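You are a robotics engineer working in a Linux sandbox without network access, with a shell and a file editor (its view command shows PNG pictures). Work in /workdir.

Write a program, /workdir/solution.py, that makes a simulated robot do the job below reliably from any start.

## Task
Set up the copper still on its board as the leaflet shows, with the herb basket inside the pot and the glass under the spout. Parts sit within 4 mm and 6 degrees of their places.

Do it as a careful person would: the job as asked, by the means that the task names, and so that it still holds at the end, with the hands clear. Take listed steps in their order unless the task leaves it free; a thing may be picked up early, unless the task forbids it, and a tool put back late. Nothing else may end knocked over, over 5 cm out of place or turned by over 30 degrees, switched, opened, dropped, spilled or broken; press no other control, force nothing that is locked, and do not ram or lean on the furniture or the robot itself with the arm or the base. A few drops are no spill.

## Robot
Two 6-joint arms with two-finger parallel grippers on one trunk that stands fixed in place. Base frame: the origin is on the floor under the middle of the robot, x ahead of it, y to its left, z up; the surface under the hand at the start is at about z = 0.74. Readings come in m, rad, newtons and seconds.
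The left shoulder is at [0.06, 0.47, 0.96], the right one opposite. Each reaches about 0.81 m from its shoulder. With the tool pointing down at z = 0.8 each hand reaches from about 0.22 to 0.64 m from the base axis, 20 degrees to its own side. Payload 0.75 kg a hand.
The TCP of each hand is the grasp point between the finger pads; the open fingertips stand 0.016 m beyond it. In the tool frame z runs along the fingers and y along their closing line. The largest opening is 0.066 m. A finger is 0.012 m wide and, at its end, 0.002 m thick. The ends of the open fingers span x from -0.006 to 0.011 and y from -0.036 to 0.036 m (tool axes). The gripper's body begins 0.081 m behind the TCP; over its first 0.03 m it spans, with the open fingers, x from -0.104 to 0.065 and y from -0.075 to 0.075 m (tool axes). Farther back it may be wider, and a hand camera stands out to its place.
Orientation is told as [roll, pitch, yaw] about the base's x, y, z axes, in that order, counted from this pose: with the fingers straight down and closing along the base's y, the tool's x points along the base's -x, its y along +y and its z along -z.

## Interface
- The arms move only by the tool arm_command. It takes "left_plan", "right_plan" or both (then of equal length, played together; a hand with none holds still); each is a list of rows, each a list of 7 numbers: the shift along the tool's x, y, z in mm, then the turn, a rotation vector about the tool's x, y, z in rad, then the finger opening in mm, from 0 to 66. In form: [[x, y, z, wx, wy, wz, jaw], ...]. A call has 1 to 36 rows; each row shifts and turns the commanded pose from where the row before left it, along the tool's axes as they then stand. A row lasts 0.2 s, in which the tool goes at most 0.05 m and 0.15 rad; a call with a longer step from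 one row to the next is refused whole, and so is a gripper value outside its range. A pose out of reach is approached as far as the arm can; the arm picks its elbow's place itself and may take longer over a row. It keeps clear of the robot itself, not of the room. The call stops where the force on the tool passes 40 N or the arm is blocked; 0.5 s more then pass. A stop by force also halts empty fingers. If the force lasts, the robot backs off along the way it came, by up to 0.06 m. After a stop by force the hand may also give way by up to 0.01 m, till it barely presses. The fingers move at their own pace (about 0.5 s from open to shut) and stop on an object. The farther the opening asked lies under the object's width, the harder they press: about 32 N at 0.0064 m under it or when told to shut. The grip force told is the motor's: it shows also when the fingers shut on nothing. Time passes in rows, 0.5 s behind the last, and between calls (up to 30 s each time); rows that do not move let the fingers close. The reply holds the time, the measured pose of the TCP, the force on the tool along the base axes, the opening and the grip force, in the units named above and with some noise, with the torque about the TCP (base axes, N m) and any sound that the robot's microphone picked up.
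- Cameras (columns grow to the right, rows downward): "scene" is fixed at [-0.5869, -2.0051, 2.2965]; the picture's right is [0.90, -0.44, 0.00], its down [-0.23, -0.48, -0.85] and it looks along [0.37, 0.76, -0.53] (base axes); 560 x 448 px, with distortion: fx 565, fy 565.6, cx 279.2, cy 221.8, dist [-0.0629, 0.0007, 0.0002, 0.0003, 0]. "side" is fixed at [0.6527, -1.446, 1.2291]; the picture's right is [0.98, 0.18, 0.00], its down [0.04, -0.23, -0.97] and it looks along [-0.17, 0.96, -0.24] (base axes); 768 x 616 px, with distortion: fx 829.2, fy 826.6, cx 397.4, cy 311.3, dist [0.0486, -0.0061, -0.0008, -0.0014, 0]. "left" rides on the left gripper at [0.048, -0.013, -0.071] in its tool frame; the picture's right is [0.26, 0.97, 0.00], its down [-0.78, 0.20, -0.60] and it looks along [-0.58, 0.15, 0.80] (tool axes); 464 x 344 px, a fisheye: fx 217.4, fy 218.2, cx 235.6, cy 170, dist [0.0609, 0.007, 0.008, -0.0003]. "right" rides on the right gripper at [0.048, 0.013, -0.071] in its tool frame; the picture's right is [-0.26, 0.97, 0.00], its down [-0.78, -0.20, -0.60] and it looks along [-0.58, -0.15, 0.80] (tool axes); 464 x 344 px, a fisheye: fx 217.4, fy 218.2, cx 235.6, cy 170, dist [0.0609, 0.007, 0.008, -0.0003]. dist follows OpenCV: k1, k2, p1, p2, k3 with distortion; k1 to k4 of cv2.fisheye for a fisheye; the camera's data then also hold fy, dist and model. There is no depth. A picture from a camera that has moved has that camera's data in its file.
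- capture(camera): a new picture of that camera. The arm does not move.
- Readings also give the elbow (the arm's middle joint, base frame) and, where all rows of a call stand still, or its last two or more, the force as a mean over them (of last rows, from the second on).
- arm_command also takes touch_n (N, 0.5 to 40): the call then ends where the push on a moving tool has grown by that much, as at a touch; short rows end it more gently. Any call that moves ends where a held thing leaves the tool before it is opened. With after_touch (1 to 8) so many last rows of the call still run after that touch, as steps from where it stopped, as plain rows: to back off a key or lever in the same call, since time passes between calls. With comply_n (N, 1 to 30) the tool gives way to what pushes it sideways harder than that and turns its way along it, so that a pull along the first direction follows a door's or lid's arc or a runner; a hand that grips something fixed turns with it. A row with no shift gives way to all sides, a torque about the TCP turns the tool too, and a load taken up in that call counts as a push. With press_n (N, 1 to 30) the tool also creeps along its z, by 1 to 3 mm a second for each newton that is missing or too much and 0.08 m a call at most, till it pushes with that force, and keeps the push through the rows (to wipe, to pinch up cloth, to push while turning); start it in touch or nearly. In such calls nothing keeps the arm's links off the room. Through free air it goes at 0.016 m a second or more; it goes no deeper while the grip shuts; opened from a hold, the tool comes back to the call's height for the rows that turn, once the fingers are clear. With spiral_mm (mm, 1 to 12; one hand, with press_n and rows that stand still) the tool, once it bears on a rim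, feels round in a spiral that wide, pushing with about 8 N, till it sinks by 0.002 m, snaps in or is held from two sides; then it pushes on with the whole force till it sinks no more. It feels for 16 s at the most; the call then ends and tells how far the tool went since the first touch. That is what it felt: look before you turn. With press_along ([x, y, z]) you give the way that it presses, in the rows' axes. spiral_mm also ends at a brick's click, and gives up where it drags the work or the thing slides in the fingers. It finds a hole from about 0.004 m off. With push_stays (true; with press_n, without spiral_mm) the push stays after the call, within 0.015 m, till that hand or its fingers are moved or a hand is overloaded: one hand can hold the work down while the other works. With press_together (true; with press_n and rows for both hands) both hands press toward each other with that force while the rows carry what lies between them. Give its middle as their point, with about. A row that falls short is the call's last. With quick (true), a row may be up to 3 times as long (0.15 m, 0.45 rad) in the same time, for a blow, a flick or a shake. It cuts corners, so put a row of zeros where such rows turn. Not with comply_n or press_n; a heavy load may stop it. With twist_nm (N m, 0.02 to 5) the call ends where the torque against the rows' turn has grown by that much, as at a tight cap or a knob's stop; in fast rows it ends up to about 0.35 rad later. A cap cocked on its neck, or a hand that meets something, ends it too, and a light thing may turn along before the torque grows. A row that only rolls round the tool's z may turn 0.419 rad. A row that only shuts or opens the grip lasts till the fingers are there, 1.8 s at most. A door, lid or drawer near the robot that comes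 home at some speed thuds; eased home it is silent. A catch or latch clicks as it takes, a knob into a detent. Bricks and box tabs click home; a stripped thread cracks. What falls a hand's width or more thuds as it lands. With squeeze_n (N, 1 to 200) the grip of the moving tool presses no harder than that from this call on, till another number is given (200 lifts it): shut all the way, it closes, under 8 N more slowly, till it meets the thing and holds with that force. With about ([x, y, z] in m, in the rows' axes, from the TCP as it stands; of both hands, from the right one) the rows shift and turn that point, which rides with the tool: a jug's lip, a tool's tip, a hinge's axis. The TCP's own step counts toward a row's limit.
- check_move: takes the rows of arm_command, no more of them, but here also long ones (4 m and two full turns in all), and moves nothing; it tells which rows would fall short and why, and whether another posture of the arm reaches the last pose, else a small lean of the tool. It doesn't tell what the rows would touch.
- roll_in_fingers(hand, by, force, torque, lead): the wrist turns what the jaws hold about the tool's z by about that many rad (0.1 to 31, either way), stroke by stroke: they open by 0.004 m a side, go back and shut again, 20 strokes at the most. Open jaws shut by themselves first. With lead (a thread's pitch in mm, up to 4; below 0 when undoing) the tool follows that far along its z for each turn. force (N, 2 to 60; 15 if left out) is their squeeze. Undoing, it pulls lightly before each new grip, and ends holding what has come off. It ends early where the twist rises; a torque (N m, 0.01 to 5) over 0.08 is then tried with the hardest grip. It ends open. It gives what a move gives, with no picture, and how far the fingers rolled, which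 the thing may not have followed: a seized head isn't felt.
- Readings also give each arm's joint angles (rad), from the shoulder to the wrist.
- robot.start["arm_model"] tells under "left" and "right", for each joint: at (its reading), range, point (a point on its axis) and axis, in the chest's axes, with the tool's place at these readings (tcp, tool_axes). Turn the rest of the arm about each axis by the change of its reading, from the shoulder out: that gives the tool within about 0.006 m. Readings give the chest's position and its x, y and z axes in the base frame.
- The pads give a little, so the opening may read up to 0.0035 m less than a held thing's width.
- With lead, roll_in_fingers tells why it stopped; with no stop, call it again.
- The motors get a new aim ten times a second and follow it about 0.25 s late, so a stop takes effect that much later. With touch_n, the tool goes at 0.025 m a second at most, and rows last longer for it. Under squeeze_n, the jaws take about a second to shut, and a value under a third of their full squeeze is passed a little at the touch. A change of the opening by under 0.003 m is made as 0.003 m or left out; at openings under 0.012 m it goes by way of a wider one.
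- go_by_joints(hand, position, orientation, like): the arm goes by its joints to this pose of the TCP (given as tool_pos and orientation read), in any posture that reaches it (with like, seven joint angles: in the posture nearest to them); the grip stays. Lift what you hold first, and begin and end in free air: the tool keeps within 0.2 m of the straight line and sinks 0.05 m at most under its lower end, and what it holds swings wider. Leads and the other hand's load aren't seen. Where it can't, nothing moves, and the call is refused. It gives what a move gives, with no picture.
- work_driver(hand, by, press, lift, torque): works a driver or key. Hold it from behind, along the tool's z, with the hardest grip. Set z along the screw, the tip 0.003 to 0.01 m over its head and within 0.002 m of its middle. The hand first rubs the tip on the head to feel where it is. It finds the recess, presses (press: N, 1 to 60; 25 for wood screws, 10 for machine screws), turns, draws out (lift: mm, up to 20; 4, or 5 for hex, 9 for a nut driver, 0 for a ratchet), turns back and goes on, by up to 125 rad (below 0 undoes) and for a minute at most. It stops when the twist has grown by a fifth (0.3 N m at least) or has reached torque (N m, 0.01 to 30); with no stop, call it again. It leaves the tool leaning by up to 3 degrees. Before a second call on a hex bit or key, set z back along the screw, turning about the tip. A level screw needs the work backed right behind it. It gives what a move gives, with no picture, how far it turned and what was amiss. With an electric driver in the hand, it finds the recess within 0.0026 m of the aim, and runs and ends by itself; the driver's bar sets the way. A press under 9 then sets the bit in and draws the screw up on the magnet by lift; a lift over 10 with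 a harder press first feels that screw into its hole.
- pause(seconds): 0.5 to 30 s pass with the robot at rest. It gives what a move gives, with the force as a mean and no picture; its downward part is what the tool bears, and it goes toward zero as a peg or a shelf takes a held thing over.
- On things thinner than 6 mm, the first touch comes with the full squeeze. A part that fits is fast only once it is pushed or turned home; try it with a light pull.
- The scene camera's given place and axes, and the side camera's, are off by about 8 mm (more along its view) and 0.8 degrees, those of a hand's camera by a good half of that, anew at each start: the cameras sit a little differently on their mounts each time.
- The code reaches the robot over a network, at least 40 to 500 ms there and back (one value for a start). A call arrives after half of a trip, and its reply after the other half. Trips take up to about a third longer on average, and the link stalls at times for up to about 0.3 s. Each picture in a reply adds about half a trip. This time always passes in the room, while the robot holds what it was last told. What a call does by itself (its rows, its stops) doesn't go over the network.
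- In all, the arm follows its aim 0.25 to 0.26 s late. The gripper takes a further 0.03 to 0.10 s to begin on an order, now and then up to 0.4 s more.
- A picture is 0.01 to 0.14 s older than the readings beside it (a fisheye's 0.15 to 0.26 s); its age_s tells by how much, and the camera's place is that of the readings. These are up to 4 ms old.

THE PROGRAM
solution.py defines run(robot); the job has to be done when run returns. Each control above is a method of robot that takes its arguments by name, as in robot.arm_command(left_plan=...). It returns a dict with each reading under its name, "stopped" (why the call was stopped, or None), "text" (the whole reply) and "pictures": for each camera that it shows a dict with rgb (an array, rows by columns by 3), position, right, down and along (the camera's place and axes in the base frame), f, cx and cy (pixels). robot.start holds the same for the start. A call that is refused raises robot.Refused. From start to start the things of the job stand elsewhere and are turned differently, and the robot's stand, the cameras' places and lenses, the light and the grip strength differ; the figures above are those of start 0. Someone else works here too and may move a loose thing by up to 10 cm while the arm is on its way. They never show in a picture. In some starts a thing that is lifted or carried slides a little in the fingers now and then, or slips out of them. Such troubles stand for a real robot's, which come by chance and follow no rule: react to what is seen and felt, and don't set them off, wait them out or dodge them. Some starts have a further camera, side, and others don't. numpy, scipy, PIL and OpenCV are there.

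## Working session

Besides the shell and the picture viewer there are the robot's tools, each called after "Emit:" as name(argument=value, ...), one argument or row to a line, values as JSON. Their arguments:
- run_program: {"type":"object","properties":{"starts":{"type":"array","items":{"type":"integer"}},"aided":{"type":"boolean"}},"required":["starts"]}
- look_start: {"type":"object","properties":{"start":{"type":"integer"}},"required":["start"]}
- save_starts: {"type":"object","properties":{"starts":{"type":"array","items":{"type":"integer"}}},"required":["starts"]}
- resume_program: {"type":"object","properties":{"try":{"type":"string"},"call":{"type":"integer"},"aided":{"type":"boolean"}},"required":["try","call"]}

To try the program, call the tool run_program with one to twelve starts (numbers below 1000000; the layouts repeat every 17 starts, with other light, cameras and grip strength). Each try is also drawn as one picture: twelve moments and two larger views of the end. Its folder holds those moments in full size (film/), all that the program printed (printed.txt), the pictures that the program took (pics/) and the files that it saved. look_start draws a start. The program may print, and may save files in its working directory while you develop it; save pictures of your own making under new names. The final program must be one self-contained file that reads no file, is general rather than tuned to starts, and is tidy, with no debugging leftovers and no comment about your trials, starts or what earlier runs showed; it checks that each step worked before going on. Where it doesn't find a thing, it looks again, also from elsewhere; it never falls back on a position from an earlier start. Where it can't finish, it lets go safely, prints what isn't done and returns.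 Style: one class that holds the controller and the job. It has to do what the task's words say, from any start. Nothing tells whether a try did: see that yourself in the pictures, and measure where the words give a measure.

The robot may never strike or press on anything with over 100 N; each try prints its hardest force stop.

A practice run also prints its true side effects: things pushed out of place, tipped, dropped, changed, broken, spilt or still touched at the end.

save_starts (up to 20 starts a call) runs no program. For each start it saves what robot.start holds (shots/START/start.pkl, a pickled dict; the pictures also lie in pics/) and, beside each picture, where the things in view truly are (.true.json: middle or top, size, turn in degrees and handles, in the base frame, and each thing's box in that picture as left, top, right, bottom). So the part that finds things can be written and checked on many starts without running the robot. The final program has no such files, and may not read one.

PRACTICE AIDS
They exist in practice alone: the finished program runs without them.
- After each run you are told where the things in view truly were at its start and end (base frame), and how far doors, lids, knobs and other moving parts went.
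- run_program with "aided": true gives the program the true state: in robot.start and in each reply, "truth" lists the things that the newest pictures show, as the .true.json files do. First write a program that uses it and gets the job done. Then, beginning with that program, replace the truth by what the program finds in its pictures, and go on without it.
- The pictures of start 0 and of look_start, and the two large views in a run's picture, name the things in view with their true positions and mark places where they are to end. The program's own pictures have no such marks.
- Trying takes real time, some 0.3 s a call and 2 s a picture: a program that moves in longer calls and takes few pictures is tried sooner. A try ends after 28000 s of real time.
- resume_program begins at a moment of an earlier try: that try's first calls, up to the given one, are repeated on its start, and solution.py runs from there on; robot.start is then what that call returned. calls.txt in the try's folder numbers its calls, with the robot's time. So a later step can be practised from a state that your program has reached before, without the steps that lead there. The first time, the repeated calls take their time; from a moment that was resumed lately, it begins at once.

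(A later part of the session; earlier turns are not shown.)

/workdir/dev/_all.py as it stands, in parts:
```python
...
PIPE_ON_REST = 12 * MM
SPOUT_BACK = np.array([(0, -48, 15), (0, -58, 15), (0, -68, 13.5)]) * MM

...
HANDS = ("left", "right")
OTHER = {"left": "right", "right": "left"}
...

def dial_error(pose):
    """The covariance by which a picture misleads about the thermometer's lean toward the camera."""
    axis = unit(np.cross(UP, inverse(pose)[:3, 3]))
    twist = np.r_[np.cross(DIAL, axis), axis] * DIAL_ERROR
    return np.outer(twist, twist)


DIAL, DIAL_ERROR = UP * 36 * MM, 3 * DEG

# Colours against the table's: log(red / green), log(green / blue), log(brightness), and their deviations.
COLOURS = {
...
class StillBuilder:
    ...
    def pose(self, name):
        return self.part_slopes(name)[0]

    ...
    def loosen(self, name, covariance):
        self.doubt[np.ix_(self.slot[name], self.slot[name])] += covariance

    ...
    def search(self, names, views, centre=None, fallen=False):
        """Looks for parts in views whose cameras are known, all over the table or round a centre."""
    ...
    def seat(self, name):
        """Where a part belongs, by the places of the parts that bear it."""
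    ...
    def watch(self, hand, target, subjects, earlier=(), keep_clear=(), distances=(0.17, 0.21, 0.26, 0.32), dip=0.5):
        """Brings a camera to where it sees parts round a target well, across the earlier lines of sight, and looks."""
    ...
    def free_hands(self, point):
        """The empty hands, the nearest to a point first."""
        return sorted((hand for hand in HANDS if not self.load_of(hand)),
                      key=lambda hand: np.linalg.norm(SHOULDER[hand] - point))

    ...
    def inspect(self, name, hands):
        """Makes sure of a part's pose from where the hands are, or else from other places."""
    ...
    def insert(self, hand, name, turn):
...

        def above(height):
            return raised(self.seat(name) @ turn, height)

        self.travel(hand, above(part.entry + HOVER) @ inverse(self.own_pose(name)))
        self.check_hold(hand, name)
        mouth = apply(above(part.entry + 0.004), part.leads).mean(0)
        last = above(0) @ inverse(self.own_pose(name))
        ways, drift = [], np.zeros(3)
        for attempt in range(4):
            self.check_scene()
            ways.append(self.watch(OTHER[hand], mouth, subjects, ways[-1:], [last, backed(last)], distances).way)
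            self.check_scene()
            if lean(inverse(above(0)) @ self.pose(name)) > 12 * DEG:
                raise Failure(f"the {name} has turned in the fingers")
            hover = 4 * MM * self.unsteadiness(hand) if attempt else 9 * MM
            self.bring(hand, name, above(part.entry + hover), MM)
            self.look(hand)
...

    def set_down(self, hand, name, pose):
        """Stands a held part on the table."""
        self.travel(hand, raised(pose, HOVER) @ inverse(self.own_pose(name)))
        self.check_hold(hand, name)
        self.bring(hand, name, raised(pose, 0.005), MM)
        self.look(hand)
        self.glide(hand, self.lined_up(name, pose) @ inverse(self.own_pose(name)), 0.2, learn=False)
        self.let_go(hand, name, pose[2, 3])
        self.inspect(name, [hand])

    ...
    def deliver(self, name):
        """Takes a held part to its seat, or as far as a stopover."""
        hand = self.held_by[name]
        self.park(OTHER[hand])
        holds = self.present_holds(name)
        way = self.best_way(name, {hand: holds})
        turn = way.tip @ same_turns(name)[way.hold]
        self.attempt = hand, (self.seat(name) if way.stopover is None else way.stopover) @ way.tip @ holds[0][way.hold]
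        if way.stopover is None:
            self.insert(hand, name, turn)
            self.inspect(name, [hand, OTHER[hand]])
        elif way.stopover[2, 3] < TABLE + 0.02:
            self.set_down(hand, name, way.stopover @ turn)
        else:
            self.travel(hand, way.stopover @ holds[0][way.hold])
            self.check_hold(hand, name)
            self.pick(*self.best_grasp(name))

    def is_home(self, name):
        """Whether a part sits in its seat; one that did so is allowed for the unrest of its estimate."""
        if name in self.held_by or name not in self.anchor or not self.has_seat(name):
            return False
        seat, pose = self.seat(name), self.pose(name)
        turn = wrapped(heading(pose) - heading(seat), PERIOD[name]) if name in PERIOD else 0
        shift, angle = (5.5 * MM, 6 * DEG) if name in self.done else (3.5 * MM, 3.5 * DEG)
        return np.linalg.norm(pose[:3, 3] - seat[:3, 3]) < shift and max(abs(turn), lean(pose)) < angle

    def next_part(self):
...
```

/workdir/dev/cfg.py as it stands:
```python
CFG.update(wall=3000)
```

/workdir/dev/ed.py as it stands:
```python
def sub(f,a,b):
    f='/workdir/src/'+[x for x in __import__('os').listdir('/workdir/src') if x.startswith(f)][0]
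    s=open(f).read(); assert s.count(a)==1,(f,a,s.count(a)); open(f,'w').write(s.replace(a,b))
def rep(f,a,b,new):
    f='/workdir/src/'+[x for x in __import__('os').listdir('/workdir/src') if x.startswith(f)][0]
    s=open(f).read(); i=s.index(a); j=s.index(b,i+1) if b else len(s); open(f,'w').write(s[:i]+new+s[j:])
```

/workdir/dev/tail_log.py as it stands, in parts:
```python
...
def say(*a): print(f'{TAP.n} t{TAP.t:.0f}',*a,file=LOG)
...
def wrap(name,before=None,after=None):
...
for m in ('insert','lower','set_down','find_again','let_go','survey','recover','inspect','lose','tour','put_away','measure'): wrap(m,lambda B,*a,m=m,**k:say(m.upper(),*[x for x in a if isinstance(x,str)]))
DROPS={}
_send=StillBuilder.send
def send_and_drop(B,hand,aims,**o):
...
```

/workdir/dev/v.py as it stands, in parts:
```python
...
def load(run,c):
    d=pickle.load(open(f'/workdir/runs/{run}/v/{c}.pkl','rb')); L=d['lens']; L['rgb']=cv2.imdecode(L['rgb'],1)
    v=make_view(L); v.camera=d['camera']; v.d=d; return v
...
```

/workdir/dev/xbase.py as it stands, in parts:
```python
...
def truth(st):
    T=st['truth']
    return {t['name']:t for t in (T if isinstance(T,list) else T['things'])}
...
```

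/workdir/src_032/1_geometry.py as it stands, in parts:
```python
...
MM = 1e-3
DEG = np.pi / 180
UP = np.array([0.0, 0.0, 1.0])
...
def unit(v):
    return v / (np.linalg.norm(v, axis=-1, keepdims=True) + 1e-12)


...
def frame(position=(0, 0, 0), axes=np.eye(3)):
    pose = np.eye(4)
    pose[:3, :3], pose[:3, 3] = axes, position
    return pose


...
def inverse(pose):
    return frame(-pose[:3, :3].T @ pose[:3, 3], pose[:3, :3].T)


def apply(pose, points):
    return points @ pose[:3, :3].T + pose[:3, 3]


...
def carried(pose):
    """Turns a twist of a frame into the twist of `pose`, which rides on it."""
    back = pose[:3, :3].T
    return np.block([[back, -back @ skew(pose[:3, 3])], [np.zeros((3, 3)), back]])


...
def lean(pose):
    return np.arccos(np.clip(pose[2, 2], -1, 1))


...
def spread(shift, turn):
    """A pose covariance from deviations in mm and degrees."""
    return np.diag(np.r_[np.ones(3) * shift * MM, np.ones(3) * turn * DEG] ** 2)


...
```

```bash
cd /workdir/dev; export OMP_NUM_THREADS=1 OPENBLAS_NUM_THREADS=1; cp -r ../src ../src_032b; cat > e33.py <<'E'
from ed import *
rep('4','def dial_error','# Colours against','''def dial_error(pose):
    """The covariance by which a picture may mislead about the thermometer's lean toward the camera."""
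    twist = ABOUT_DIAL[:, 3:] @ unit(np.cross(UP, inverse(pose)[:3, 3])) * 5 * DEG
    return np.outer(twist, twist)


''')
sub('2','''SPOUT_BACK =''','''DIAL = UP * 36 * MM
ABOUT_DIAL = carried(frame(-DIAL))
SPOUT_BACK =''')
sub('6e','''        ways, drift = [], np.zeros(3)
        for attempt''','''        ways = [last[:3, 1]] * (name == "thermometer")  # its second look is then along the axis it may turn about
        drift = np.zeros(3)
        for attempt''')
sub('6e','''    def set_down(self''','''    def plumb(self, name):
        """Measures the seated thermometer's lean, close up and level; a picture shows it only across its view."""
        dial, ways, seen = apply(self.pose(name), DIAL), [], []
        self.loosen(name, ABOUT_DIAL @ spread([1, 1, 0], 4) @ ABOUT_DIAL.T)
        for hand in self.free_hands(dial) * 2:
            with suppress(Failure):
                view = self.watch(hand, dial, [name, "pipe"], ways, distances=(0.12, 0.145, 0.18), dip=-0.3)
                ways.append(view.way)
                if name in view.fits and view.fits[name].good:
                    seen.append(unit(view.way[:2]))
            if len(seen) > 1 and np.linalg.svd(seen)[1][1] > 0.6:
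                return

    def set_down(self''')
sub('6e','''            self.inspect(name, [hand, OTHER[hand]])
''','''            self.inspect(name, [hand, OTHER[hand]])
            if name == "thermometer":
                self.plumb(name)
''')
sub('6e','''        shift, angle = (5.5 * MM, 6 * DEG) if name in self.done else (3.5 * MM, 3.5 * DEG)
        return np.linalg.norm(pose[:3, 3] - seat[:3, 3]) < shift and max(abs(turn), lean(pose)) < angle
''','''        askew = max(abs(turn), lean(pose))
        if name == "thermometer":  # it leans on the socket's rim, so its dial hangs over
            askew = max(askew, np.linalg.norm(apply(pose - seat, DIAL)[:2]) / (28 * MM))
        shift, angle = (5.5 * MM, 6 * DEG) if name in self.done else (3.5 * MM, 3.5 * DEG)
        return np.linalg.norm(pose[:3, 3] - seat[:3, 3]) < shift and askew < angle
''')
E
python e33.py; grep -n "def apply" -A4 ../src/1_geometry.py
python - <<'E'
s=open('/workdir/dev/tail_log.py').read()
s=s.replace("DROPS={}\n","""def after_plumb(B,r,n):
    P,S=B.pose(n),B.seat(n); say('PLUMB',f"lean {np.degrees(lean(P)):.1f} off {np.linalg.norm(apply(P-S,DIAL)[:2])*1e3:.1f} true {TAP.truth[n][0]['tilt']} home {B.is_home(n)}")
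wrap('plumb',lambda B,n:say('PRE',f"lean {np.degrees(lean(B.pose(n))):.1f} off {np.linalg.norm(apply(B.pose(n)-B.seat(n),DIAL)[:2])*1e3:.1f}"),after_plumb)
DROPS={}
""")
open('/workdir/dev/tail_log.py','w').write(s)
E
echo "CFG.update(wall=3000,extra=4,heights=[3.5,3.5,-1,3.5])" > cfg.py; cd ..; python dev/build.py tail_log.py; awk 'length>120' src/*.py
```

```text
58:def apply(pose, points):
59-    return points @ pose[:3, :3].T + pose[:3, 3]
60-
61-
62-def nudge(twist):
```

Emit:
run_program(
  starts=[139,151,115,135,160,161],
  aided=true,
)

```text
start 139: the program ran to its end; ended at 1704 s after 908 calls; force stops 1, the hardest at 40 N; side effects: none; picture: runs/033_start139/film.png
truly, at the start (base frame, m): still board middle [0.495, -0.178, 0.798], turned 177.0 degrees; spirit burner middle [0.447, 0.342, 0.761], turned 155.0 degrees; still trivet middle [0.461, 0.216, 0.773], turned -98.0 degrees; copper still pot middle [0.565, 0.023, 0.792], turned -19.0 degrees; herb basket middle [0.305, 0.223, 0.772], turned -101.0 degrees; onion shaped still head middle [0.42, 0.045, 0.791], turned 69.0 degrees; little green glass middle [0.288, 0.03, 0.767], turned 141.0 degrees; worm cooler middle [0.335, -0.469, 0.788], turned -127.0 degrees; swan neck pipe middle [0.539, -0.409, 0.82], turned -93.0 degrees; dial thermometer middle [0.466, -0.448, 0.761], turned -77.0 degrees; thermometer holder middle [0.415, -0.335, 0.753], turned -90.0 degrees
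truly, at the end (base frame, m): still board middle [0.495, -0.178, 0.798], turned 177.0 degrees; spirit burner middle [0.571, -0.199, 0.779], turned 67.0 degrees; still trivet middle [0.572, -0.2, 0.791], turned 176.0 degrees; copper still pot middle [0.572, -0.199, 0.868], turned -83.0 degrees; herb basket middle [0.572, -0.2, 0.914], turned -100.0 degrees; onion shaped still head middle [0.571, -0.2, 0.959], turned 42.0 degrees; little green glass middle [0.417, -0.118, 0.785], turned -60.0 degrees; worm cooler middle [0.412, -0.173, 0.888], turned 177.0 degrees; swan neck pipe middle [0.496, -0.195, 0.988], turned 177.0 degrees; dial thermometer middle [0.572, -0.2, 1.057], turned -171.0 degrees; thermometer holder middle [0.415, -0.335, 0.753], turned -90.0 degrees; pipe rest middle [0.539, -0.413, 0.791], turned -93.0 degrees
The still is set up.
home: 9 wall 2530

start 151: the program ran to its end; ended at 1609 s after 1026 calls; force stops 0; side effects: none; picture: runs/033_start151/film.png
truly, at the start (base frame, m): still board middle [0.444, -0.044, 0.798], turned -92.0 degrees; spirit burner middle [0.3, 0.045, 0.761], turned 149.0 degrees; still trivet middle [0.338, 0.31, 0.773], turned 124.0 degrees; copper still pot middle [0.501, 0.233, 0.792], turned -74.0 degrees; herb basket middle [0.504, 0.419, 0.772], turned 70.0 degrees; onion shaped still head middle [0.632, -0.028, 0.791], turned 172.0 degrees; little green glass middle [0.295, -0.236, 0.767], turned -4.0 degrees; worm cooler middle [0.37, -0.447, 0.788], turned 27.0 degrees; swan neck pipe middle [0.673, -0.265, 0.82], turned -86.0 degrees; dial thermometer middle [0.62, -0.113, 0.761], turned 13.0 degrees; thermometer holder middle [0.465, -0.285, 0.753], turned -90.0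 degrees; pipe rest middle [0.674, -0.27, 0.791], turned -86.0 degrees
truly, at the end (base frame, m): still board middle [0.444, -0.044, 0.798], turned -92.0 degrees; spirit burner middle [0.464, 0.034, 0.779], turned -142.0 degrees; still trivet middle [0.464, 0.035, 0.791], turned 28.0 degrees; copper still pot middle [0.463, 0.035, 0.868], turned -91.0 degrees; herb basket middle [0.463, 0.035, 0.914], turned 126.0 degrees; onion shaped still head middle [0.463, 0.035, 0.959], turned 138.0 degrees; little green glass middle [0.387, -0.124, 0.785], turned 107.0 degrees; worm cooler middle [0.442, -0.123, 0.888], turned -96.0 degrees; swan neck pipe middle [0.462, -0.041, 0.988], turned -92.0 degrees; dial thermometer middle [0.464, 0.036, 1.057], turned 155.0 degrees; thermometer holder middle [0.465, -0.285, 0.753], turned -90.0 degrees
The still is set up.
home: 9 wall 2423

start 115: the program ran to its end; ended at 1254 s after 719 calls; force stops 0; side effects: none; picture: runs/033_start115/film.png
truly, at the start (base frame, m): still board middle [0.438, -0.027, 0.798], turned -89.0 degrees; spirit burner middle [0.306, 0.217, 0.761], turned 60.0 degrees; still trivet middle [0.357, 0.347, 0.773], turned -174.0 degrees; copper still pot middle [0.514, 0.26, 0.792], turned -59.0 degrees; herb basket middle [0.64, 0.105, 0.772], turned 2.0 degrees; onion shaped still head middle [0.523, 0.412, 0.791], turned 97.0 degrees; little green glass middle [0.3, -0.078, 0.767], turned 74.0 degrees; worm cooler middle [0.464, -0.497, 0.788], turned -6.0 degrees; swan neck pipe middle [0.665, -0.231, 0.82], turned -84.0 degrees; dial thermometer middle [0.357, -0.221, 0.761], turned -39.0 degrees; thermometer holder middle [0.465, -0.235, 0.753], turned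 -90.0 degrees; pipe rest middle [0.666, -0.235, 0.791], turned -84.0 degrees
truly, at the end (base frame, m): still board middle [0.438, -0.027, 0.798], turned -89.0 degrees; spirit burner middle [0.454, 0.053, 0.779], turned -98.0 degrees; still trivet middle [0.454, 0.051, 0.791], turned 151.0 degrees; copper still pot middle [0.454, 0.05, 0.868], turned -79.0 degrees; herb basket middle [0.455, 0.05, 0.914], turned 66.0 degrees; onion shaped still head middle [0.454, 0.051, 0.959], turned 93.0 degrees; little green glass middle [0.385, -0.11, 0.785], turned -158.0 degrees; worm cooler middle [0.44, -0.109, 0.888], turned -89.0 degrees; swan neck pipe middle [0.455, -0.025, 0.988], turned -88.0 degrees; dial thermometer middle [0.454, 0.05, 1.057], turned -82.0 degrees; thermometer holder middle [0.465, -0.235, 0.753], turned -90.0 degrees
The still is set up.
home: 9 wall 1913

start 135: the program ran to its end; ended at 1443 s after 726 calls; force stops 0; side effects: none; picture: runs/033_start135/film.png
truly, at the start (base frame, m): still board middle [0.477, -0.045, 0.798], turned -92.0 degrees; spirit burner middle [0.623, 0.108, 0.761], turned -122.0 degrees; still trivet middle [0.411, 0.397, 0.773], turned -60.0 degrees; copper still pot middle [0.476, 0.195, 0.792], turned -85.0 degrees; herb basket middle [0.32, 0.091, 0.772], turned 75.0 degrees; onion shaped still head middle [0.586, 0.354, 0.791], turned -171.0 degrees; little green glass middle [0.365, -0.316, 0.767], turned -85.0 degrees; worm cooler middle [0.404, -0.452, 0.788], turned -18.0 degrees; swan neck pipe middle [0.594, -0.377, 0.82], turned -101.0 degrees; dial thermometer middle [0.292, -0.27, 0.761], turned 137.0 degrees; thermometer holder middle [0.465, -0.285, 0.753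], turned -90.0 degrees
truly, at the end (base frame, m): still board middle [0.477, -0.045, 0.798], turned -92.0 degrees; spirit burner middle [0.498, 0.032, 0.779], turned -82.0 degrees; still trivet middle [0.498, 0.033, 0.791], turned 149.0 degrees; copper still pot middle [0.499, 0.032, 0.868], turned -28.0 degrees; herb basket middle [0.499, 0.032, 0.914], turned 177.0 degrees; onion shaped still head middle [0.499, 0.032, 0.959], turned -160.0 degrees; little green glass middle [0.42, -0.125, 0.785], turned 37.0 degrees; worm cooler middle [0.475, -0.127, 0.888], turned -93.0 degrees; swan neck pipe middle [0.496, -0.043, 0.988], turned -92.0 degrees; dial thermometer middle [0.5, 0.032, 1.057], turned 0.0 degrees; thermometer holder middle [0.465, -0.285, 0.753], turned -90.0 degrees
The still is set up.
home: 9 wall 2108

start 160: the program ran to its end; ended at 1514 s after 770 calls; force stops 0; side effects: none; picture: runs/033_start160/film.png
truly, at the start (base frame, m): still board middle [0.551, 0.07, 0.798], turned 2.0 degrees; spirit burner middle [0.44, 0.241, 0.761], turned -7.0 degrees; still trivet middle [0.32, 0.135, 0.773], turned 6.0 degrees; copper still pot middle [0.594, 0.274, 0.792], turned 83.0 degrees; herb basket middle [0.471, 0.346, 0.772], turned -176.0 degrees; onion shaped still head middle [0.732, 0.405, 0.791], turned -30.0 degrees; little green glass middle [0.508, -0.265, 0.767], turned -163.0 degrees; worm cooler middle [0.342, -0.315, 0.788], turned 35.0 degrees; swan neck pipe middle [0.598, -0.173, 0.82], turned -98.0 degrees; dial thermometer middle [0.51, -0.387, 0.761], turned -133.0 degrees; thermometer holder middle [0.465, -0.185, 0.753], turned -90.0 degrees; pipe rest middle [0.597, -0.177, 0.791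], turned -98.0 degrees
truly, at the end (base frame, m): still board middle [0.551, 0.07, 0.798], turned 2.0 degrees; spirit burner middle [0.472, 0.086, 0.779], turned -50.0 degrees; still trivet middle [0.472, 0.085, 0.791], turned 2.0 degrees; copper still pot middle [0.472, 0.086, 0.868], turned 62.0 degrees; herb basket middle [0.472, 0.085, 0.914], turned 122.0 degrees; onion shaped still head middle [0.472, 0.085, 0.959], turned -40.0 degrees; little green glass middle [0.635, 0.019, 0.785], turned 162.0 degrees; worm cooler middle [0.632, 0.073, 0.888], turned 1.0 degrees; swan neck pipe middle [0.547, 0.088, 0.988], turned 2.0 degrees; dial thermometer middle [0.472, 0.084, 1.057], turned -168.0 degrees
The still is set up.
home: 9 wall 2212

start 161: the program ran to its end; ended at 1439 s after 812 calls; force stops 0; side effects: none; picture: runs/033_start161/film.png
truly, at the start (base frame, m): still board middle [0.442, -0.005, 0.798], turned 177.0 degrees; spirit burner middle [0.393, 0.255, 0.761], turned -26.0 degrees; still trivet middle [0.318, 0.365, 0.773], turned -165.0 degrees; copper still pot middle [0.579, 0.311, 0.792], turned -1.0 degrees; herb basket middle [0.635, 0.195, 0.772], turned -70.0 degrees; onion shaped still head middle [0.61, 0.492, 0.791], turned 93.0 degrees; little green glass middle [0.318, -0.146, 0.767], turned -106.0 degrees; worm cooler middle [0.43, -0.37, 0.788], turned -110.0 degrees; swan neck pipe middle [0.588, -0.234, 0.82], turned -74.0 degrees; dial thermometer middle [0.388, -0.218, 0.761], turned 173.0 degrees; thermometer holder middle [0.465, -0.185, 0.753], turned -90.0 degrees
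truly, at the end (base frame, m): still board middle [0.442, -0.006, 0.798], turned 177.0 degrees; spirit burner middle [0.52, -0.028, 0.779], turned -21.0 degrees; still trivet middle [0.518, -0.028, 0.791], turned -63.0 degrees; copper still pot middle [0.518, -0.028, 0.868], turned -6.0 degrees; herb basket middle [0.518, -0.028, 0.914], turned -89.0 degrees; onion shaped still head middle [0.518, -0.028, 0.959], turned 97.0 degrees; little green glass middle [0.363, 0.054, 0.785], turned -108.0 degrees; worm cooler middle [0.36, -0.001, 0.888], turned 177.0 degrees; swan neck pipe middle [0.443, -0.024, 0.988], turned 177.0 degrees; dial thermometer middle [0.52, -0.029, 1.057], turned 122.0 degrees
Trouble with the burner: the burner is not where it was
The still is set up.
home: 9 wall 2143
```

```bash
cd /workdir; export OMP_NUM_THREADS=1 OPENBLAS_NUM_THREADS=1; for r in runs/033_*; do echo $r; awk '/ PRE /{p=$0;w=""} /watch az/{w=w" ["$5" "$7" "$9"]"} / PLUMB /{print p " |" w " | " $4,$5,$6,$7,$8,$9,$10,$11}' $r/log.txt; done; cd dev; python z28.py 033; python sum.py 033 | cut -c1-220 | head -60
```

```text
runs/033_start115
484 t844 PRE lean 0.5 off 0.1 | [-11 -14 0.15] [82 1 0.12] | lean 0.5 off 0.1 true 0 home True
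541 t951 PRE lean 3.2 off 1.5 | [-67 2 0.12] [27 -14 0.15] | lean 3.6 off 1.2 true 3 home True
597 t1037 PRE lean 6.6 off 2.8 | [-82 2 0.12] [12 -14 0.15] | lean 6.5 off 2.9 true 7 home False
648 t1116 PRE lean 4.4 off 2.0 | [-67 2 0.12] [22 -10 0.15] | lean 5.0 off 2.2 true 5 home True
701 t1193 PRE lean 3.2 off 2.6 | [-82 2 0.12] [12 -14 0.15] | lean 4.4 off 2.4 true 4 home True
runs/033_start135
484 t974 PRE lean 0.4 off 0.7 | [-36 -10 0.15] [52 2 0.12] | lean 0.3 off 0.7 true 0 home True
551 t1107 PRE lean 0.1 off 0.6 | [-81 2 0.12] [11 -14 0.14] | lean 0.1 off 0.4 true 0 home True
615 t1214 PRE lean 0.2 off 0.8 | [-81 2 0.12] [11 -14 0.14] | lean 0.9 off 0.9 true 0 home True
661 t1298 PRE lean 1.0 off 0.8 | [-81 2 0.12] [11 -14 0.14] | lean 0.4 off 0.5 true 0 home True
709 t1383 PRE lean 0.3 off 0.7 | [-81 2 0.12] [11 -14 0.14] | lean 0.3 off 0.6 true 0 home True
runs/033_start139
506 t986 PRE lean 3.6 off 2.9 | [67 1 0.12] [-51 -10 0.18] | lean 5.3 off 3.0 true 5 home False
559 t1080 PRE lean 6.6 off 2.5 | [-38 1 0.12] [52 1 0.12] | lean 4.8 off 1.8 true 4 home False
618 t1181 PRE lean 3.0 off 2.4 | [67 1 0.12] [-51 -10 0.18] | lean 2.9 off 1.7 true 3 home True
678 t1302 PRE lean 1.4 off 1.2 | [67 1 0.12] [-51 -10 0.18] | lean 1.6 off 0.7 true 0 home True
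723 t1379 PRE lean 3.9 off 2.5 | [-38 1 0.12] [52 1 0.12] | lean 3.9 off 3.5 true 4 home False
815 t1521 PRE lean 1.7 off 2.7 | [21 -10 0.15] [-51 -10 0.18] | lean 2.3 off 1.5 true 2 home True
889 t1636 PRE lean 5.3 off 2.7 | [67 1 0.12] [-51 -10 0.18] | lean 5.9 off 2.6 true 6 home True
runs/033_start151
523 t831 PRE lean 2.5 off 2.2 | [-81 2 0.12] [11 -14 0.14] | lean 4.7 off 2.2 true 5 home False
579 t915 PRE lean 4.4 off 1.8 | [-81 2 0.12] [6 -10 0.15] | lean 4.8 off 2.0 true 4 home False
626 t992 PRE lean 5.1 off 2.7 | [24 2 0.12] [111 -10 0.15] | lean 5.1 off 2.9 true 4 home False
709 t1097 PRE lean 1.6 off 1.5 | [-81 2 0.12] [6 -10 0.15] | lean 0.6 off 0.9 true 0 home True
782 t1227 PRE lean 4.5 off 2.7 | [4 -14 0.15] [96 -10 0.15] | lean 5.3 off 2.7 true 6 home True
835 t1303 PRE lean 7.7 off 3.9 | [-81 1 0.12] [11 -14 0.15] | lean 6.7 off 3.1 true 7 home False
890 t1385 PRE lean 5.9 off 3.0 | [-81 1 0.12] [6 -10 0.15] | lean 6.1 off 3.0 true 6 home False
941 t1466 PRE lean 3.7 off 2.1 | [24 1 0.12] [111 -10 0.15] | lean 4.4 off 3.0 true 5 home False
1009 t1564 PRE lean 0.6 off 0.4 | [4 -14 0.14] [96 -10 0.15] | lean 0.8 off 0.8 true 0 home True
runs/033_start160
539 t1075 PRE lean 0.4 off 0.7 | [-36 -10 0.15] [51 -10 0.15] | lean 0.9 off 0.5 true 0 home True
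601 t1200 PRE lean 5.0 off 2.6 | [19 -14 0.14] [96 -10 0.15] | lean 5.5 off 2.3 true 5 home True
645 t1272 PRE lean 1.9 off 1.7 | [-66 2 0.12] [26 -14 0.12] | lean 2.4 off 1.9 true 3 home True
691 t1352 PRE lean 1.2 off 0.6 | [-81 2 0.12] [11 -14 0.11] | lean 0.6 off 0.5 true 0 home True
752 t1453 PRE lean 4.1 off 2.0 | [-66 2 0.12] [26 -14 0.12] | lean 3.5 off 1.8 true 3 home True
runs/033_start161
520 t942 PRE lean 4.4 off 2.0 | [67 1 0.12] [-21 -10 0.15] | lean 3.5 off 2.3 true 4 home False
572 t1024 PRE lean 0.7 off 1.0 | [22 -10 0.14] [-67 1 0.12] | lean 0.3 off 1.6 true 0 home True
636 t1143 PRE lean 0.6 off 1.0 | [67 1 0.12] [-21 -10 0.15] | lean 1.1 off 0.9 true 0 home True
692 t1225 PRE lean 3.2 off 2.1 | [67 1 0.12] [-21 -10 0.14] | lean 3.1 off 1.9 true 3 home True
736 t1293 PRE lean 0.8 off 0.8 | [22 -10 0.14] [-67 1 0.12] | lean 0.5 off 1.1 true 0 home True
793 t1376 PRE lean 3.2 off 1.8 | [-8 1 0.12] [-96 -10 0.15] | lean 3.8 off 2.0 true 3 home True
033_start115  thermometer 1.7 tilt 4 dy 0 est 0.8
033_start139  thermometer 0.2 tilt 6 dy 0 est 1.4
033_start151  cooler 2.9 tilt 0 dy -4
burner 6 mean [-0.21 -0.34] dist [0.91 1.65 1.67] tilt 0.0 yaw 0.0 est [0.92 1.1  1.12]
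trivet 6 mean [-0.06 -0.34] dist [0.7  1.42 1.69] tilt 0.0 yaw 1.0000000000000269 est [0.56 0.77 0.87]
pot 6 mean [ 0.29 -0.34] dist [1.23 2.01 2.34] tilt 0.0 yaw 0.0 est [1.32 1.67 1.75]
basket 6 mean [ 0.28 -0.17] dist [1.22 1.94 2.34] tilt 0.0 yaw 0.0 est [1.6  2.65 2.87]
head 6 mean [ 0.27 -0.33] dist [1.16 1.82 2.34] tilt 0.0 yaw 0.0 est [0.95 1.22 1.45]
thermometer 6 mean [-0.25 -0.03] dist [1.52 2.43 2.61] tilt 6.0 yaw 0.0 est [1.23 1.96 2.05]
glass 6 mean [-0.04  0.58] dist [1.07 1.28 1.43] tilt 0.0 yaw 0.0 est [0.67 1.3  1.82]
cooler 6 mean [-0.33 -0.33] dist [1.07 2.29 2.89] tilt 0.0 yaw 4.000000000000005 est 
pipe 6 mean [ 0.17 -0.3 ] dist [0.89 1.44 1.46] tilt 0.0 yaw 0.9999999999999887 est 
## 033_start115
  46 burn 162s low3 slide1 sup65/81 (0.2 0.8 -0.5) 46:l15
  150 triv 77s low1 slide0 sup80/84 (-0.6 -0.3 -0.5) yaw -0.1 150:l7
  194 pot 60s low1 slide0 sup68/80 (-0.9 -0.4 0.4) 194:l23
  229 bask 73s low1 slide6 sup42/76 (1.6 0.0 0.3) 229:l67
  273 head 67s low1 slide0 sup71/79 (-0.1 0.4 -0.1) 273:l30
  309 glas 76s low1 slide1 sup53/86 (0.9 -0.9 -0.6) 309:r8
  346 cool 79s low1 slide0 sup77/82 (-0.6 -0.7 0.2) yaw -1.3 348:r15
  390 pipe 74s low1 slide1 sup80/85 (-0.6 0.2 0.0) yaw 0.3 390:r45
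  441 ther 79s low1 slide1 sup78/90 (0.3 -0.2 0.6) 441:r60
  488 revi 352s low4 slide2 sup0/0 (-0.3 0.3 0.9) 498:l53; 545:l48; 601:l49; 652:l50
  705 revi 51s low0 slide0 sup0/0  
   719 1254 END wall 1913 mem 342
## 033_start135
  46 burn 96s low1 slide0 sup62/80 (0.9 -0.8 -0.4) 46:l37
  84 triv 117s low1 slide0 sup78/82 (0.3 0.5 -0.6) yaw 0.3 84:l23
  147 pot 68s low1 slide3 sup50/75 (0.0 -0.5 0.5) 147:l38
  183 bask 98s low1 slide1 sup51/78 (1.9 -0.8 -0.2) 183:l37
  236 head 118s low2 slide0 sup68/72 (-0.2 -0.5 -0.1) 236:l37
  305 glas 93s low1 slide0 sup66/93 (0.5 0.6 -0.4) 305:r15
  351 cool 102s low1 slide0 sup70/79 (-0.1 -0.2 0.2) yaw 0.4 357:r22
  397 pipe 86s low1 slide1 sup74/93 (-0.3 0.7 -0.3) yaw 0.0 397:r82
  444 ther 91s low1 slide1 sup78/90 (-0.5 -0.5 0.7) 444:r60
  488 revi 410s low4 slide1 sup0/0 (0.7 -0.4 0.7) 498:l52; 555:l53; 619:l53; 665:l53
  713 revi 51s low0 slide0 sup0/0  
   726 1443 END wall 2108 mem 341
## 033_start139
  46 burn 146s low1 slide0 sup66/85 (-0.1 0.3 -0.2) 46:l15; 58:SET_; 69:r15
  105 triv 126s low1 slide0 sup73/83 (0.6 0.3 -0.8) yaw -0.3 105:l0; 119:SET_; 131:r31
  164 pot 86s low1 slide0 sup75/83 (-0.5 1.1 0.8) 164:r75; 183:!the force on the tool passed its lim
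  214 bask 103s low1 slide1 sup67/75 (0.4 0.6 0.1) 214:r75
  271 head 74s low1 slide3 sup35/73 (0.4 0.0 -0.3) 271:r30; 305:MOVED basket (0.0 -2.0 0.0)
  314 glas 94s low1 slide0 sup63/95 (0.6 -0.5 0.0) 314:r15
  364 cool 79s low1 slide0 sup74/87 (-0.6 -0.2 0.1) yaw -0.4 364:r7
  408 pipe 90s low1 slide2 sup78/88 (-0.2 0.8 -0.0) yaw 0.2 408:r23
  459 ther 288s low3 slide1 sup56/79 (-0.2 0.1 1.0) 459:r45; 510:r47; 564:r44; 609:MOVED head (-2.0 -1.0 0.0)
  622 revi 456s low6 slide2 sup0/0 (0.1 1.2 1.1) 633:r42; 682:r45; 728:r49; 745:MOVED pipe (-2.0 0.0 0.0); 819:r43
  893 revi 54s low0 slide0 sup0/0  
   908 1704 END wall 2530 mem 341
## 033_start151
  46 burn 81s low1 slide1 sup60/82 (-0.3 -0.5 -0.5) 46:l23
  87 triv 75s low1 slide0 sup71/78 (-0.6 0.3 -0.6) yaw -0.1 87:l15
  138 pot 77s low1 slide0 sup61/73 (-1.4 0.4 0.3) 138:l23
  195 bask 71s low1 slide0 sup50/79 (-0.7 0.5 -0.4) 195:l38
  245 head 78s low1 slide0 sup71/81 (-0.4 0.1 0.1) 245:r60
  298 glas 73s low1 slide1 sup65/88 (0.5 0.3 -0.5) 298:r15
  339 cool 111s low1 slide0 sup68/84 (-0.5 0.7 -0.7) yaw -3.2 348:r15
  405 pipe 92s low1 slide1 sup59/80 (1.0 -0.4 -0.2) yaw -0.1 405:r45; 426:MOVED rest (2.0 1.0 0.0)
  466 ther 358s low5 slide2 sup48/80 (1.3 -0.1 0.4) 466:r68; 528:l55; 583:l53; 630:l52; 663:MOVED pipe (-1.0 0.0 0.0); 666:MOVED pipe (-1.0 0.0 1.0); 673:MOVED pipe (3.0 0.0 -1.0)
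  714 revi 457s low5 slide2 sup0/0 (0.1 0.3 0.7) 724:l53; 786:l55; 839:l48; 894:l46; 945:l56
  1013 revi 39s low0 slide0 sup0/0  
   1026 1609 END wall 2423 mem 341
## 033_start160
  46 burn 92s low1 slide0 sup67/78 (0.2 0.7 -0.2) 46:l15
  88 triv 71s low1 slide0 sup76/79 (0.4 -1.0 -0.6) yaw 0.2 88:l8
  130 pot 58s low1 slide0 sup63/73 (-1.4 1.4 0.0) 130:l22
  165 bask 88s low1 slide0 sup67/79 (0.7 -0.7 -0.3) 165:l22
  218 head 83s low1 slide0 sup73/78 (-0.1 0.7 -0.1) 218:l45
  262 glas 110s low2 slide0 sup61/85 (2.1 1.5 -0.4) 262:r68; 304:MOVED pipe (2.0 -2.0 0.0); 304:MOVED rest (1.0 -2.0 0.0)
  310 cool 243s low2 slide0 sup66/77 (0.0 -0.9 0.4) yaw -0.4 324:r7; 337:SET_; 346:l60
```

```bash
cd /workdir/dev; export OMP_NUM_THREADS=1 OPENBLAS_NUM_THREADS=1; cat > th10.py <<'E'
from q2 import *
import re
n='thermometer'
for f in sorted(glob.glob('/workdir/runs/%s_*/log.txt'%sys.argv[1])):
    run=f.split('/')[-2]; seq=None; print(run)
    for l in open(f):
        if re.search(r'INSERT \w+ thermometer',l): seq=[]; go=False
        elif seq is not None:
            if 'LOWER' in l: seq=seq[-1:]
            elif 'LET_GO' in l: go=True
            elif ' look ' in l:
                c=int(l.split()[0])
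                if not go: seq.append(c)
                last=c
            elif 'PLUMB' in l:
                s=''
                for c in seq[::2]+[last]:
                    d=pickle.load(open(f'/workdir/runs/{run}/v/{c}.pkl','rb')); T,P=d['poses'][n],d['poses']['pipe']
                    if c==seq[0]: h=l and [k for k in HANDS if d['width'][k]<.05][0]; y=d['tools'][h][:3,1]; A=np.array([np.cross(y,UP),y])
                    tip=A@(T[:3,3]-apply(P,UP*.136))*1e3; up=np.degrees(A@T[:3,2])
                    s+=f" | z{(T[2,3]-P[2,3])*1e3-116:4.1f} ({tip[0]:4.1f} {tip[1]:4.1f}) <{up[0]:4.1f} {up[1]:4.1f}> T{d['truth'][n][0]['tilt'] if n in d['truth'] else '?'}"
                print(h[0],s); seq=None
E
python th10.py 033
```

```text
033_start115
r  | z24.9 (-0.7  0.1) < 0.1 -0.4> T0 | z15.8 ( 0.4  1.0) <-0.4 -0.6> T0 | z 5.7 ( 0.4 -1.0) <-0.1 -0.3> T0 | z 6.4 ( 0.1  0.4) <-0.3 -0.5> T0 | z 0.6 (-0.1 -0.3) < 0.2  0.3> T0
l  | z23.1 (-0.6 -0.2) <-1.5  0.4> T3 | z14.0 (-0.5 -0.8) <-1.3  0.7> T2 | z 8.4 (-0.1 -0.9) <-0.4  0.6> T1 | z 4.5 (-0.0 -0.8) <-0.4  0.6> T1 | z 0.7 ( 0.7  0.7) <-2.9 -1.6> T3
l  | z23.3 (-0.5 -0.2) <-0.4  0.9> T0 | z13.2 ( 0.6 -0.7) < 0.0  1.1> T0 | z10.4 ( 0.9  0.1) <-0.4  1.1> T0 | z 2.3 (-0.4  0.5) <-0.0  0.9> T0 | z 0.7 (-0.6  0.7) < 2.9 -4.7> T7
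l  | z23.8 (-0.1 -0.4) <-0.3  1.1> T1 | z15.0 (-0.2  0.2) < 0.1  1.3> T0 | z 9.3 ( 0.4  0.1) <-0.3  1.2> T0 | z 0.7 ( 0.7 -0.6) <-0.4  1.4> T1 | z 0.5 ( 1.0 -0.2) <-4.6 -0.9> T5
l  | z22.3 (-0.5  0.1) <-0.0 -0.4> T1 | z16.0 (-0.1 -0.9) <-0.2 -0.0> T1 | z 9.8 ( 0.8  0.4) <-0.5 -0.5> T1 | z 3.2 (-0.5 -0.2) <-0.2 -0.1> T1 | z 0.9 (-0.5  0.1) < 3.8  1.9> T4
033_start135
r  | z22.0 (-0.0  0.7) < 0.3  0.3> T0 | z12.7 ( 0.4  0.3) <-0.5  0.1> T0 | z 8.6 (-0.6  0.2) <-0.2  0.6> T1 | z 6.3 (-0.6  0.3) <-0.3  0.2> T0 | z 0.7 (-0.7 -0.0) < 0.0 -0.1> T0
l  | z22.9 (-0.0  0.1) <-0.3  0.3> T1 | z13.5 ( 0.7 -0.2) <-0.4  0.4> T0 | z 5.5 ( 0.7  0.7) < 0.1  0.4> T0 | z 1.3 ( 0.4  0.4) < 0.1  0.0> T0 | z 0.8 ( 0.2  0.3) <-0.1  0.2> T0
l  | z21.6 (-0.2  0.8) <-0.1 -0.2> T0 | z14.4 ( 0.6  1.3) <-0.1 -0.0> T0 | z 9.5 ( 0.7  0.5) <-0.3 -0.2> T0 | z 3.4 ( 0.0  1.0) <-0.0  0.0> T0 | z 0.7 (-0.0  1.4) <-0.4 -0.7> T0
l  | z24.9 ( 0.7  0.1) <-0.3  1.1> T1 | z14.8 ( 1.2  0.8) <-0.4  0.7> T0 | z 9.3 ( 0.4  0.8) <-0.5  0.6> T0 | z 1.2 ( 0.7  0.9) <-0.2  0.6> T1 | z 0.7 ( 0.2  0.4) <-0.3  0.7> T0
l  | z25.3 (-0.2  0.4) < 0.1  0.3> T0 | z15.1 ( 0.4  1.2) <-0.2  0.2> T0 | z 9.3 ( 0.9  0.8) <-0.1  0.3> T0 | z 4.4 ( 1.0  0.7) <-0.2  0.2> T1 | z 0.7 ( 0.6  0.3) <-0.3  0.6> T0
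033_start139
r  | z24.0 (-0.1 -0.2) < 0.4 -0.2> T0 | z12.9 (-0.7 -0.5) <-0.0  0.0> T1 | z 6.8 ( 0.2 -0.2) < 0.2 -0.3> T0 | z 1.9 (-0.4 -0.5) < 0.2 -0.1> T0 | z 1.0 (-0.8 -1.1) < 5.2 -0.8> T5
r  | z24.1 ( 0.1  0.1) <-0.1 -0.7> T2 | z10.8 (-1.8 -0.4) < 0.2 -0.5> T2 | z 9.0 (-1.3 -0.8) <-0.1 -0.5> T2 | z 5.4 (-1.2 -0.5) <-0.1 -0.5> T2 | z 1.1 ( 0.2 -0.9) < 0.2  4.0> T4
r  | z24.3 ( 0.3  0.6) <-0.2  0.1> T1 | z13.4 ( 0.6 -0.6) <-0.6 -0.0> T1 | z 7.7 (-2.0  0.3) < 1.0 -0.3> T2 | z 3.1 (-1.1 -0.3) < 0.3  0.1> T1 | z 1.0 (-0.2  0.2) < 2.9 -0.1> T3
r  | z23.2 ( 0.7  0.2) < 0.1  0.1> T0 | z15.5 (-0.8  0.1) <-0.2 -0.0> T0 | z 8.1 ( 0.2 -0.4) <-0.2  0.0> T0 | z 2.3 ( 0.6 -0.3) <-0.3  0.3> T1 | z 1.3 ( 0.3 -1.7) < 0.1  1.8> T0
r  | z23.9 ( 0.1 -0.0) < 0.3 -0.6> T1 | z14.9 ( 0.2 -0.1) < 0.3 -0.5> T1 | z 9.9 ( 0.7  0.6) < 0.0 -0.8> T1 | z 5.3 (-0.8  0.0) < 0.1 -0.4> T1 | z 1.0 ( 1.1 -0.1) < 3.6 -1.8> T4
r  | z24.1 ( 0.3  1.2) <-0.3 -0.5> T7 | z14.8 ( 0.4 -0.9) <-0.2 -0.1> T7 | z 9.0 (-0.2 -0.7) < 0.1  0.1> T7 | z 1.6 ( 1.0  0.1) <-0.4 -0.2> T7 | z 1.1 ( 0.1 -0.3) < 2.3  0.3> T2
r  | z22.8 ( 0.6 -0.5) <-0.1 -0.9> T2 | z14.5 ( 1.0  1.2) <-0.4 -1.2> T2 | z11.7 ( 0.8  0.9) <-1.0 -1.2> T2 | z 1.8 ( 0.4  1.6) < 0.6 -1.0> T1 | z 1.1 ( 0.8  1.3) <-1.3 -6.7> T6
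033_start151
r  | z22.1 (-0.0 -0.6) <-0.1 -0.4> T1 | z14.0 ( 0.1 -0.2) <-0.2 -0.3> T1 | z 7.0 (-0.4 -0.0) < 0.1 -0.4> T1 | z 3.6 ( 0.5 -0.7) <-0.6 -0.3> T1 | z 0.6 (-0.8 -0.2) < 4.7 -0.5> T5
l  | z24.8 (-0.6 -0.1) <-0.3  0.3> T1 | z14.6 (-0.8 -0.3) < 0.1  0.2> T1 | z 7.6 (-1.0  0.2) < 0.3  0.5> T0 | z 2.1 (-0.9  0.4) < 0.0  0.4> T0 | z 0.7 (-0.4  0.8) < 0.7 -4.2> T4
l  | z23.6 (-0.5 -0.3) <-1.2  0.1> T3 | z12.5 (-0.8  0.4) <-0.3  0.4> T1 | z 6.1 (-1.0 -0.6) < 0.1  0.5> T1 | z 1.4 (-1.1 -0.4) < 0.5  0.7> T1 | z 0.9 (-1.5  0.4) < 3.8  4.0> T4
l  | z21.2 (-0.8 -0.8) < 0.1  0.3> T1 | z14.0 ( 0.2  1.0) <-0.2  0.0> T2 | z 8.2 (-0.7  0.4) < 0.1  0.1> T2 | z 1.8 ( 0.1  0.4) <-0.2  0.3> T1 | z 0.4 ( 0.9  0.8) <-0.4 -0.1> T0
l  | z22.9 (-0.6 -0.4) < 0.0  1.0> T6 | z15.7 (-0.2  0.9) <-0.1  0.9> T6 | z 9.1 (-0.3  0.4) <-0.2  0.9> T6 | z 4.8 (-0.8  0.5) <-0.2  0.8> T6 | z 1.0 ( 0.8 -0.4) <-5.1 -0.9> T6
l  | z23.1 (-0.1  0.5) <-0.4  0.4> T2 | z11.4 (-1.7 -0.6) < 0.2  0.6> T1 | z 6.5 (-1.6 -0.8) <-0.0  1.0> T1 | z 6.1 (-0.9 -0.2) <-0.6  0.6> T1 | z 0.7 (-0.7 -1.0) < 4.7  5.3> T7
l  | z21.8 (-0.2  0.6) < 0.3 -0.4> T1 | z18.0 (-0.9  0.1) <-0.1 -0.3> T0 | z 7.9 (-0.0 -0.8) <-0.1 -0.2> T0 | z 0.9 (-0.4  0.2) <-0.1 -0.1> T0 | z 0.8 (-1.0 -0.1) < 6.0 -1.3> T6
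l  | z23.5 (-0.2  0.3) <-0.4  0.3> T2 | z15.0 ( 0.3  0.6) <-0.5  0.5> T2 | z 7.1 (-0.7  1.2) <-0.5  0.5> T2 | z 3.9 ( 0.3 -0.4) <-0.9  0.5> T1 | z 0.4 (-0.3 -0.1) <-4.2 -0.7> T5
l  | z24.5 (-0.1  1.0) <-0.6  0.1> T2 | z12.8 ( 0.5 -1.0) <-0.3  0.3> T2 | z 6.8 ( 0.4 -0.6) <-0.8  0.6> T2 | z 3.1 (-0.2  0.6) < 0.2  0.5> T1 | z 0.7 ( 0.0  0.3) < 0.8  0.7> T0
033_start160
r  | z19.3 (-0.6 -0.5) < 0.4 -0.2> T0 | z13.9 ( 0.8 -0.6) <-0.3 -0.5> T0 | z10.0 ( 0.7  0.4) <-0.5 -0.5> T0 | z 5.9 ( 0.5 -0.6) <-0.3 -0.3> T0 | z 0.2 ( 0.1 -0.3) <-0.9 -0.2> T0
l  | z24.5 (-0.1 -0.1) <-0.3  0.7> T1 | z15.8 ( 0.6 -0.3) <-0.3  1.0> T1 | z 8.5 ( 0.6 -1.0) < 0.2  0.5> T1 | z 3.8 ( 0.0  0.4) < 0.1  0.8> T1 | z 0.9 ( 0.4  0.8) <-1.4 -4.4> T5
l  | z23.2 (-0.3 -0.1) <-0.2  1.5> T1 | z12.7 (-0.9 -0.1) <-0.2  1.7> T1 | z 6.0 (-2.2 -0.3) < 0.3  1.5> T0 | z 2.2 (-0.6 -1.1) < 0.1  1.7> T0 | z 0.7 (-0.4 -1.4) <-2.3  2.3> T3
l  | z23.6 ( 0.4 -0.5) <-0.4  0.1> T1 | z14.5 (-0.0 -0.5) <-0.5  0.3> T1 | z 7.1 (-0.5 -0.4) <-0.1  0.4> T0 | z 1.4 ( 0.4  0.7) <-0.5  0.1> T1 | z 0.7 ( 0.0  0.6) < 0.3 -0.1> T0
l  | z23.8 (-0.3 -0.2) <-0.2  0.4> T1 | z16.3 ( 1.3 -0.8) <-0.4 -0.0> T1 | z10.3 ( 0.2  0.6) <-0.1 -0.2> T0 | z 6.4 ( 0.5 -0.2) <-0.3 -0.3> T1 | z 0.7 (-0.0 -0.6) < 2.5  2.6> T3
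033_start161
r  | z24.3 (-0.3 -0.2) <-0.1 -0.4> T1 | z14.2 (-0.4 -0.0) <-0.1 -0.1> T1 | z 9.7 (-0.3  0.6) <-0.0 -0.4> T1 | z 1.4 (-0.9  0.8) < 0.2 -0.4> T0 | z 0.5 ( 0.3  0.2) < 1.8 -3.4> T4
r  | z24.5 ( 0.3  0.2) < 0.3 -0.2> T0 | z16.1 (-0.5 -0.6) < 0.1 -0.3> T1 | z10.0 ( 0.7 -0.0) < 0.3 -0.3> T1 | z 6.1 ( 0.5 -0.3) < 0.1 -0.3> T1 | z 0.6 ( 1.7 -0.2) <-0.3 -0.1> T0
r  | z23.1 (-0.1 -0.0) <-0.2  0.6> T0 | z15.7 ( 1.1 -0.1) <-0.5  0.4> T0 | z 3.5 (-1.6 -0.4) < 0.2  0.5> T1 | z 4.8 (-0.6 -0.9) <-0.2  0.5> T0 | z 0.4 (-0.5 -1.4) <-0.2  1.5> T0
r  | z21.9 (-0.0 -0.6) < 0.0 -0.2> T0 | z17.7 ( 1.3 -0.9) <-0.5 -0.1> T0 | z 9.1 ( 1.1 -1.1) <-0.4  0.0> T1 | z 4.7 ( 0.1 -1.1) <-0.2 -0.1> T0 | z 0.6 ( 0.1 -0.9) < 2.9  1.0> T3
r  | z22.4 ( 0.3 -0.5) <-0.2  0.2> T1 | z15.1 ( 0.3 -0.6) < 0.0 -0.1> T1 | z 8.0 (-0.6  0.7) <-0.0  0.1> T1 | z 1.0 (-0.9 -0.8) <-0.2  0.1> T1 | z 1.0 (-0.1 -1.1) < 0.5  0.0> T0
r  | z21.7 (-0.4  0.2) <-0.1 -0.1> T0 | z13.8 (-0.9 -0.3) <-0.0  0.2> T0 | z 8.1 (-1.5  0.1) <-0.0  0.1> T0 | z 4.1 (-0.5 -0.5) <-0.4  0.4> T0 | z 0.8 (-0.5 -0.1) < 3.4 -1.7> T3
```

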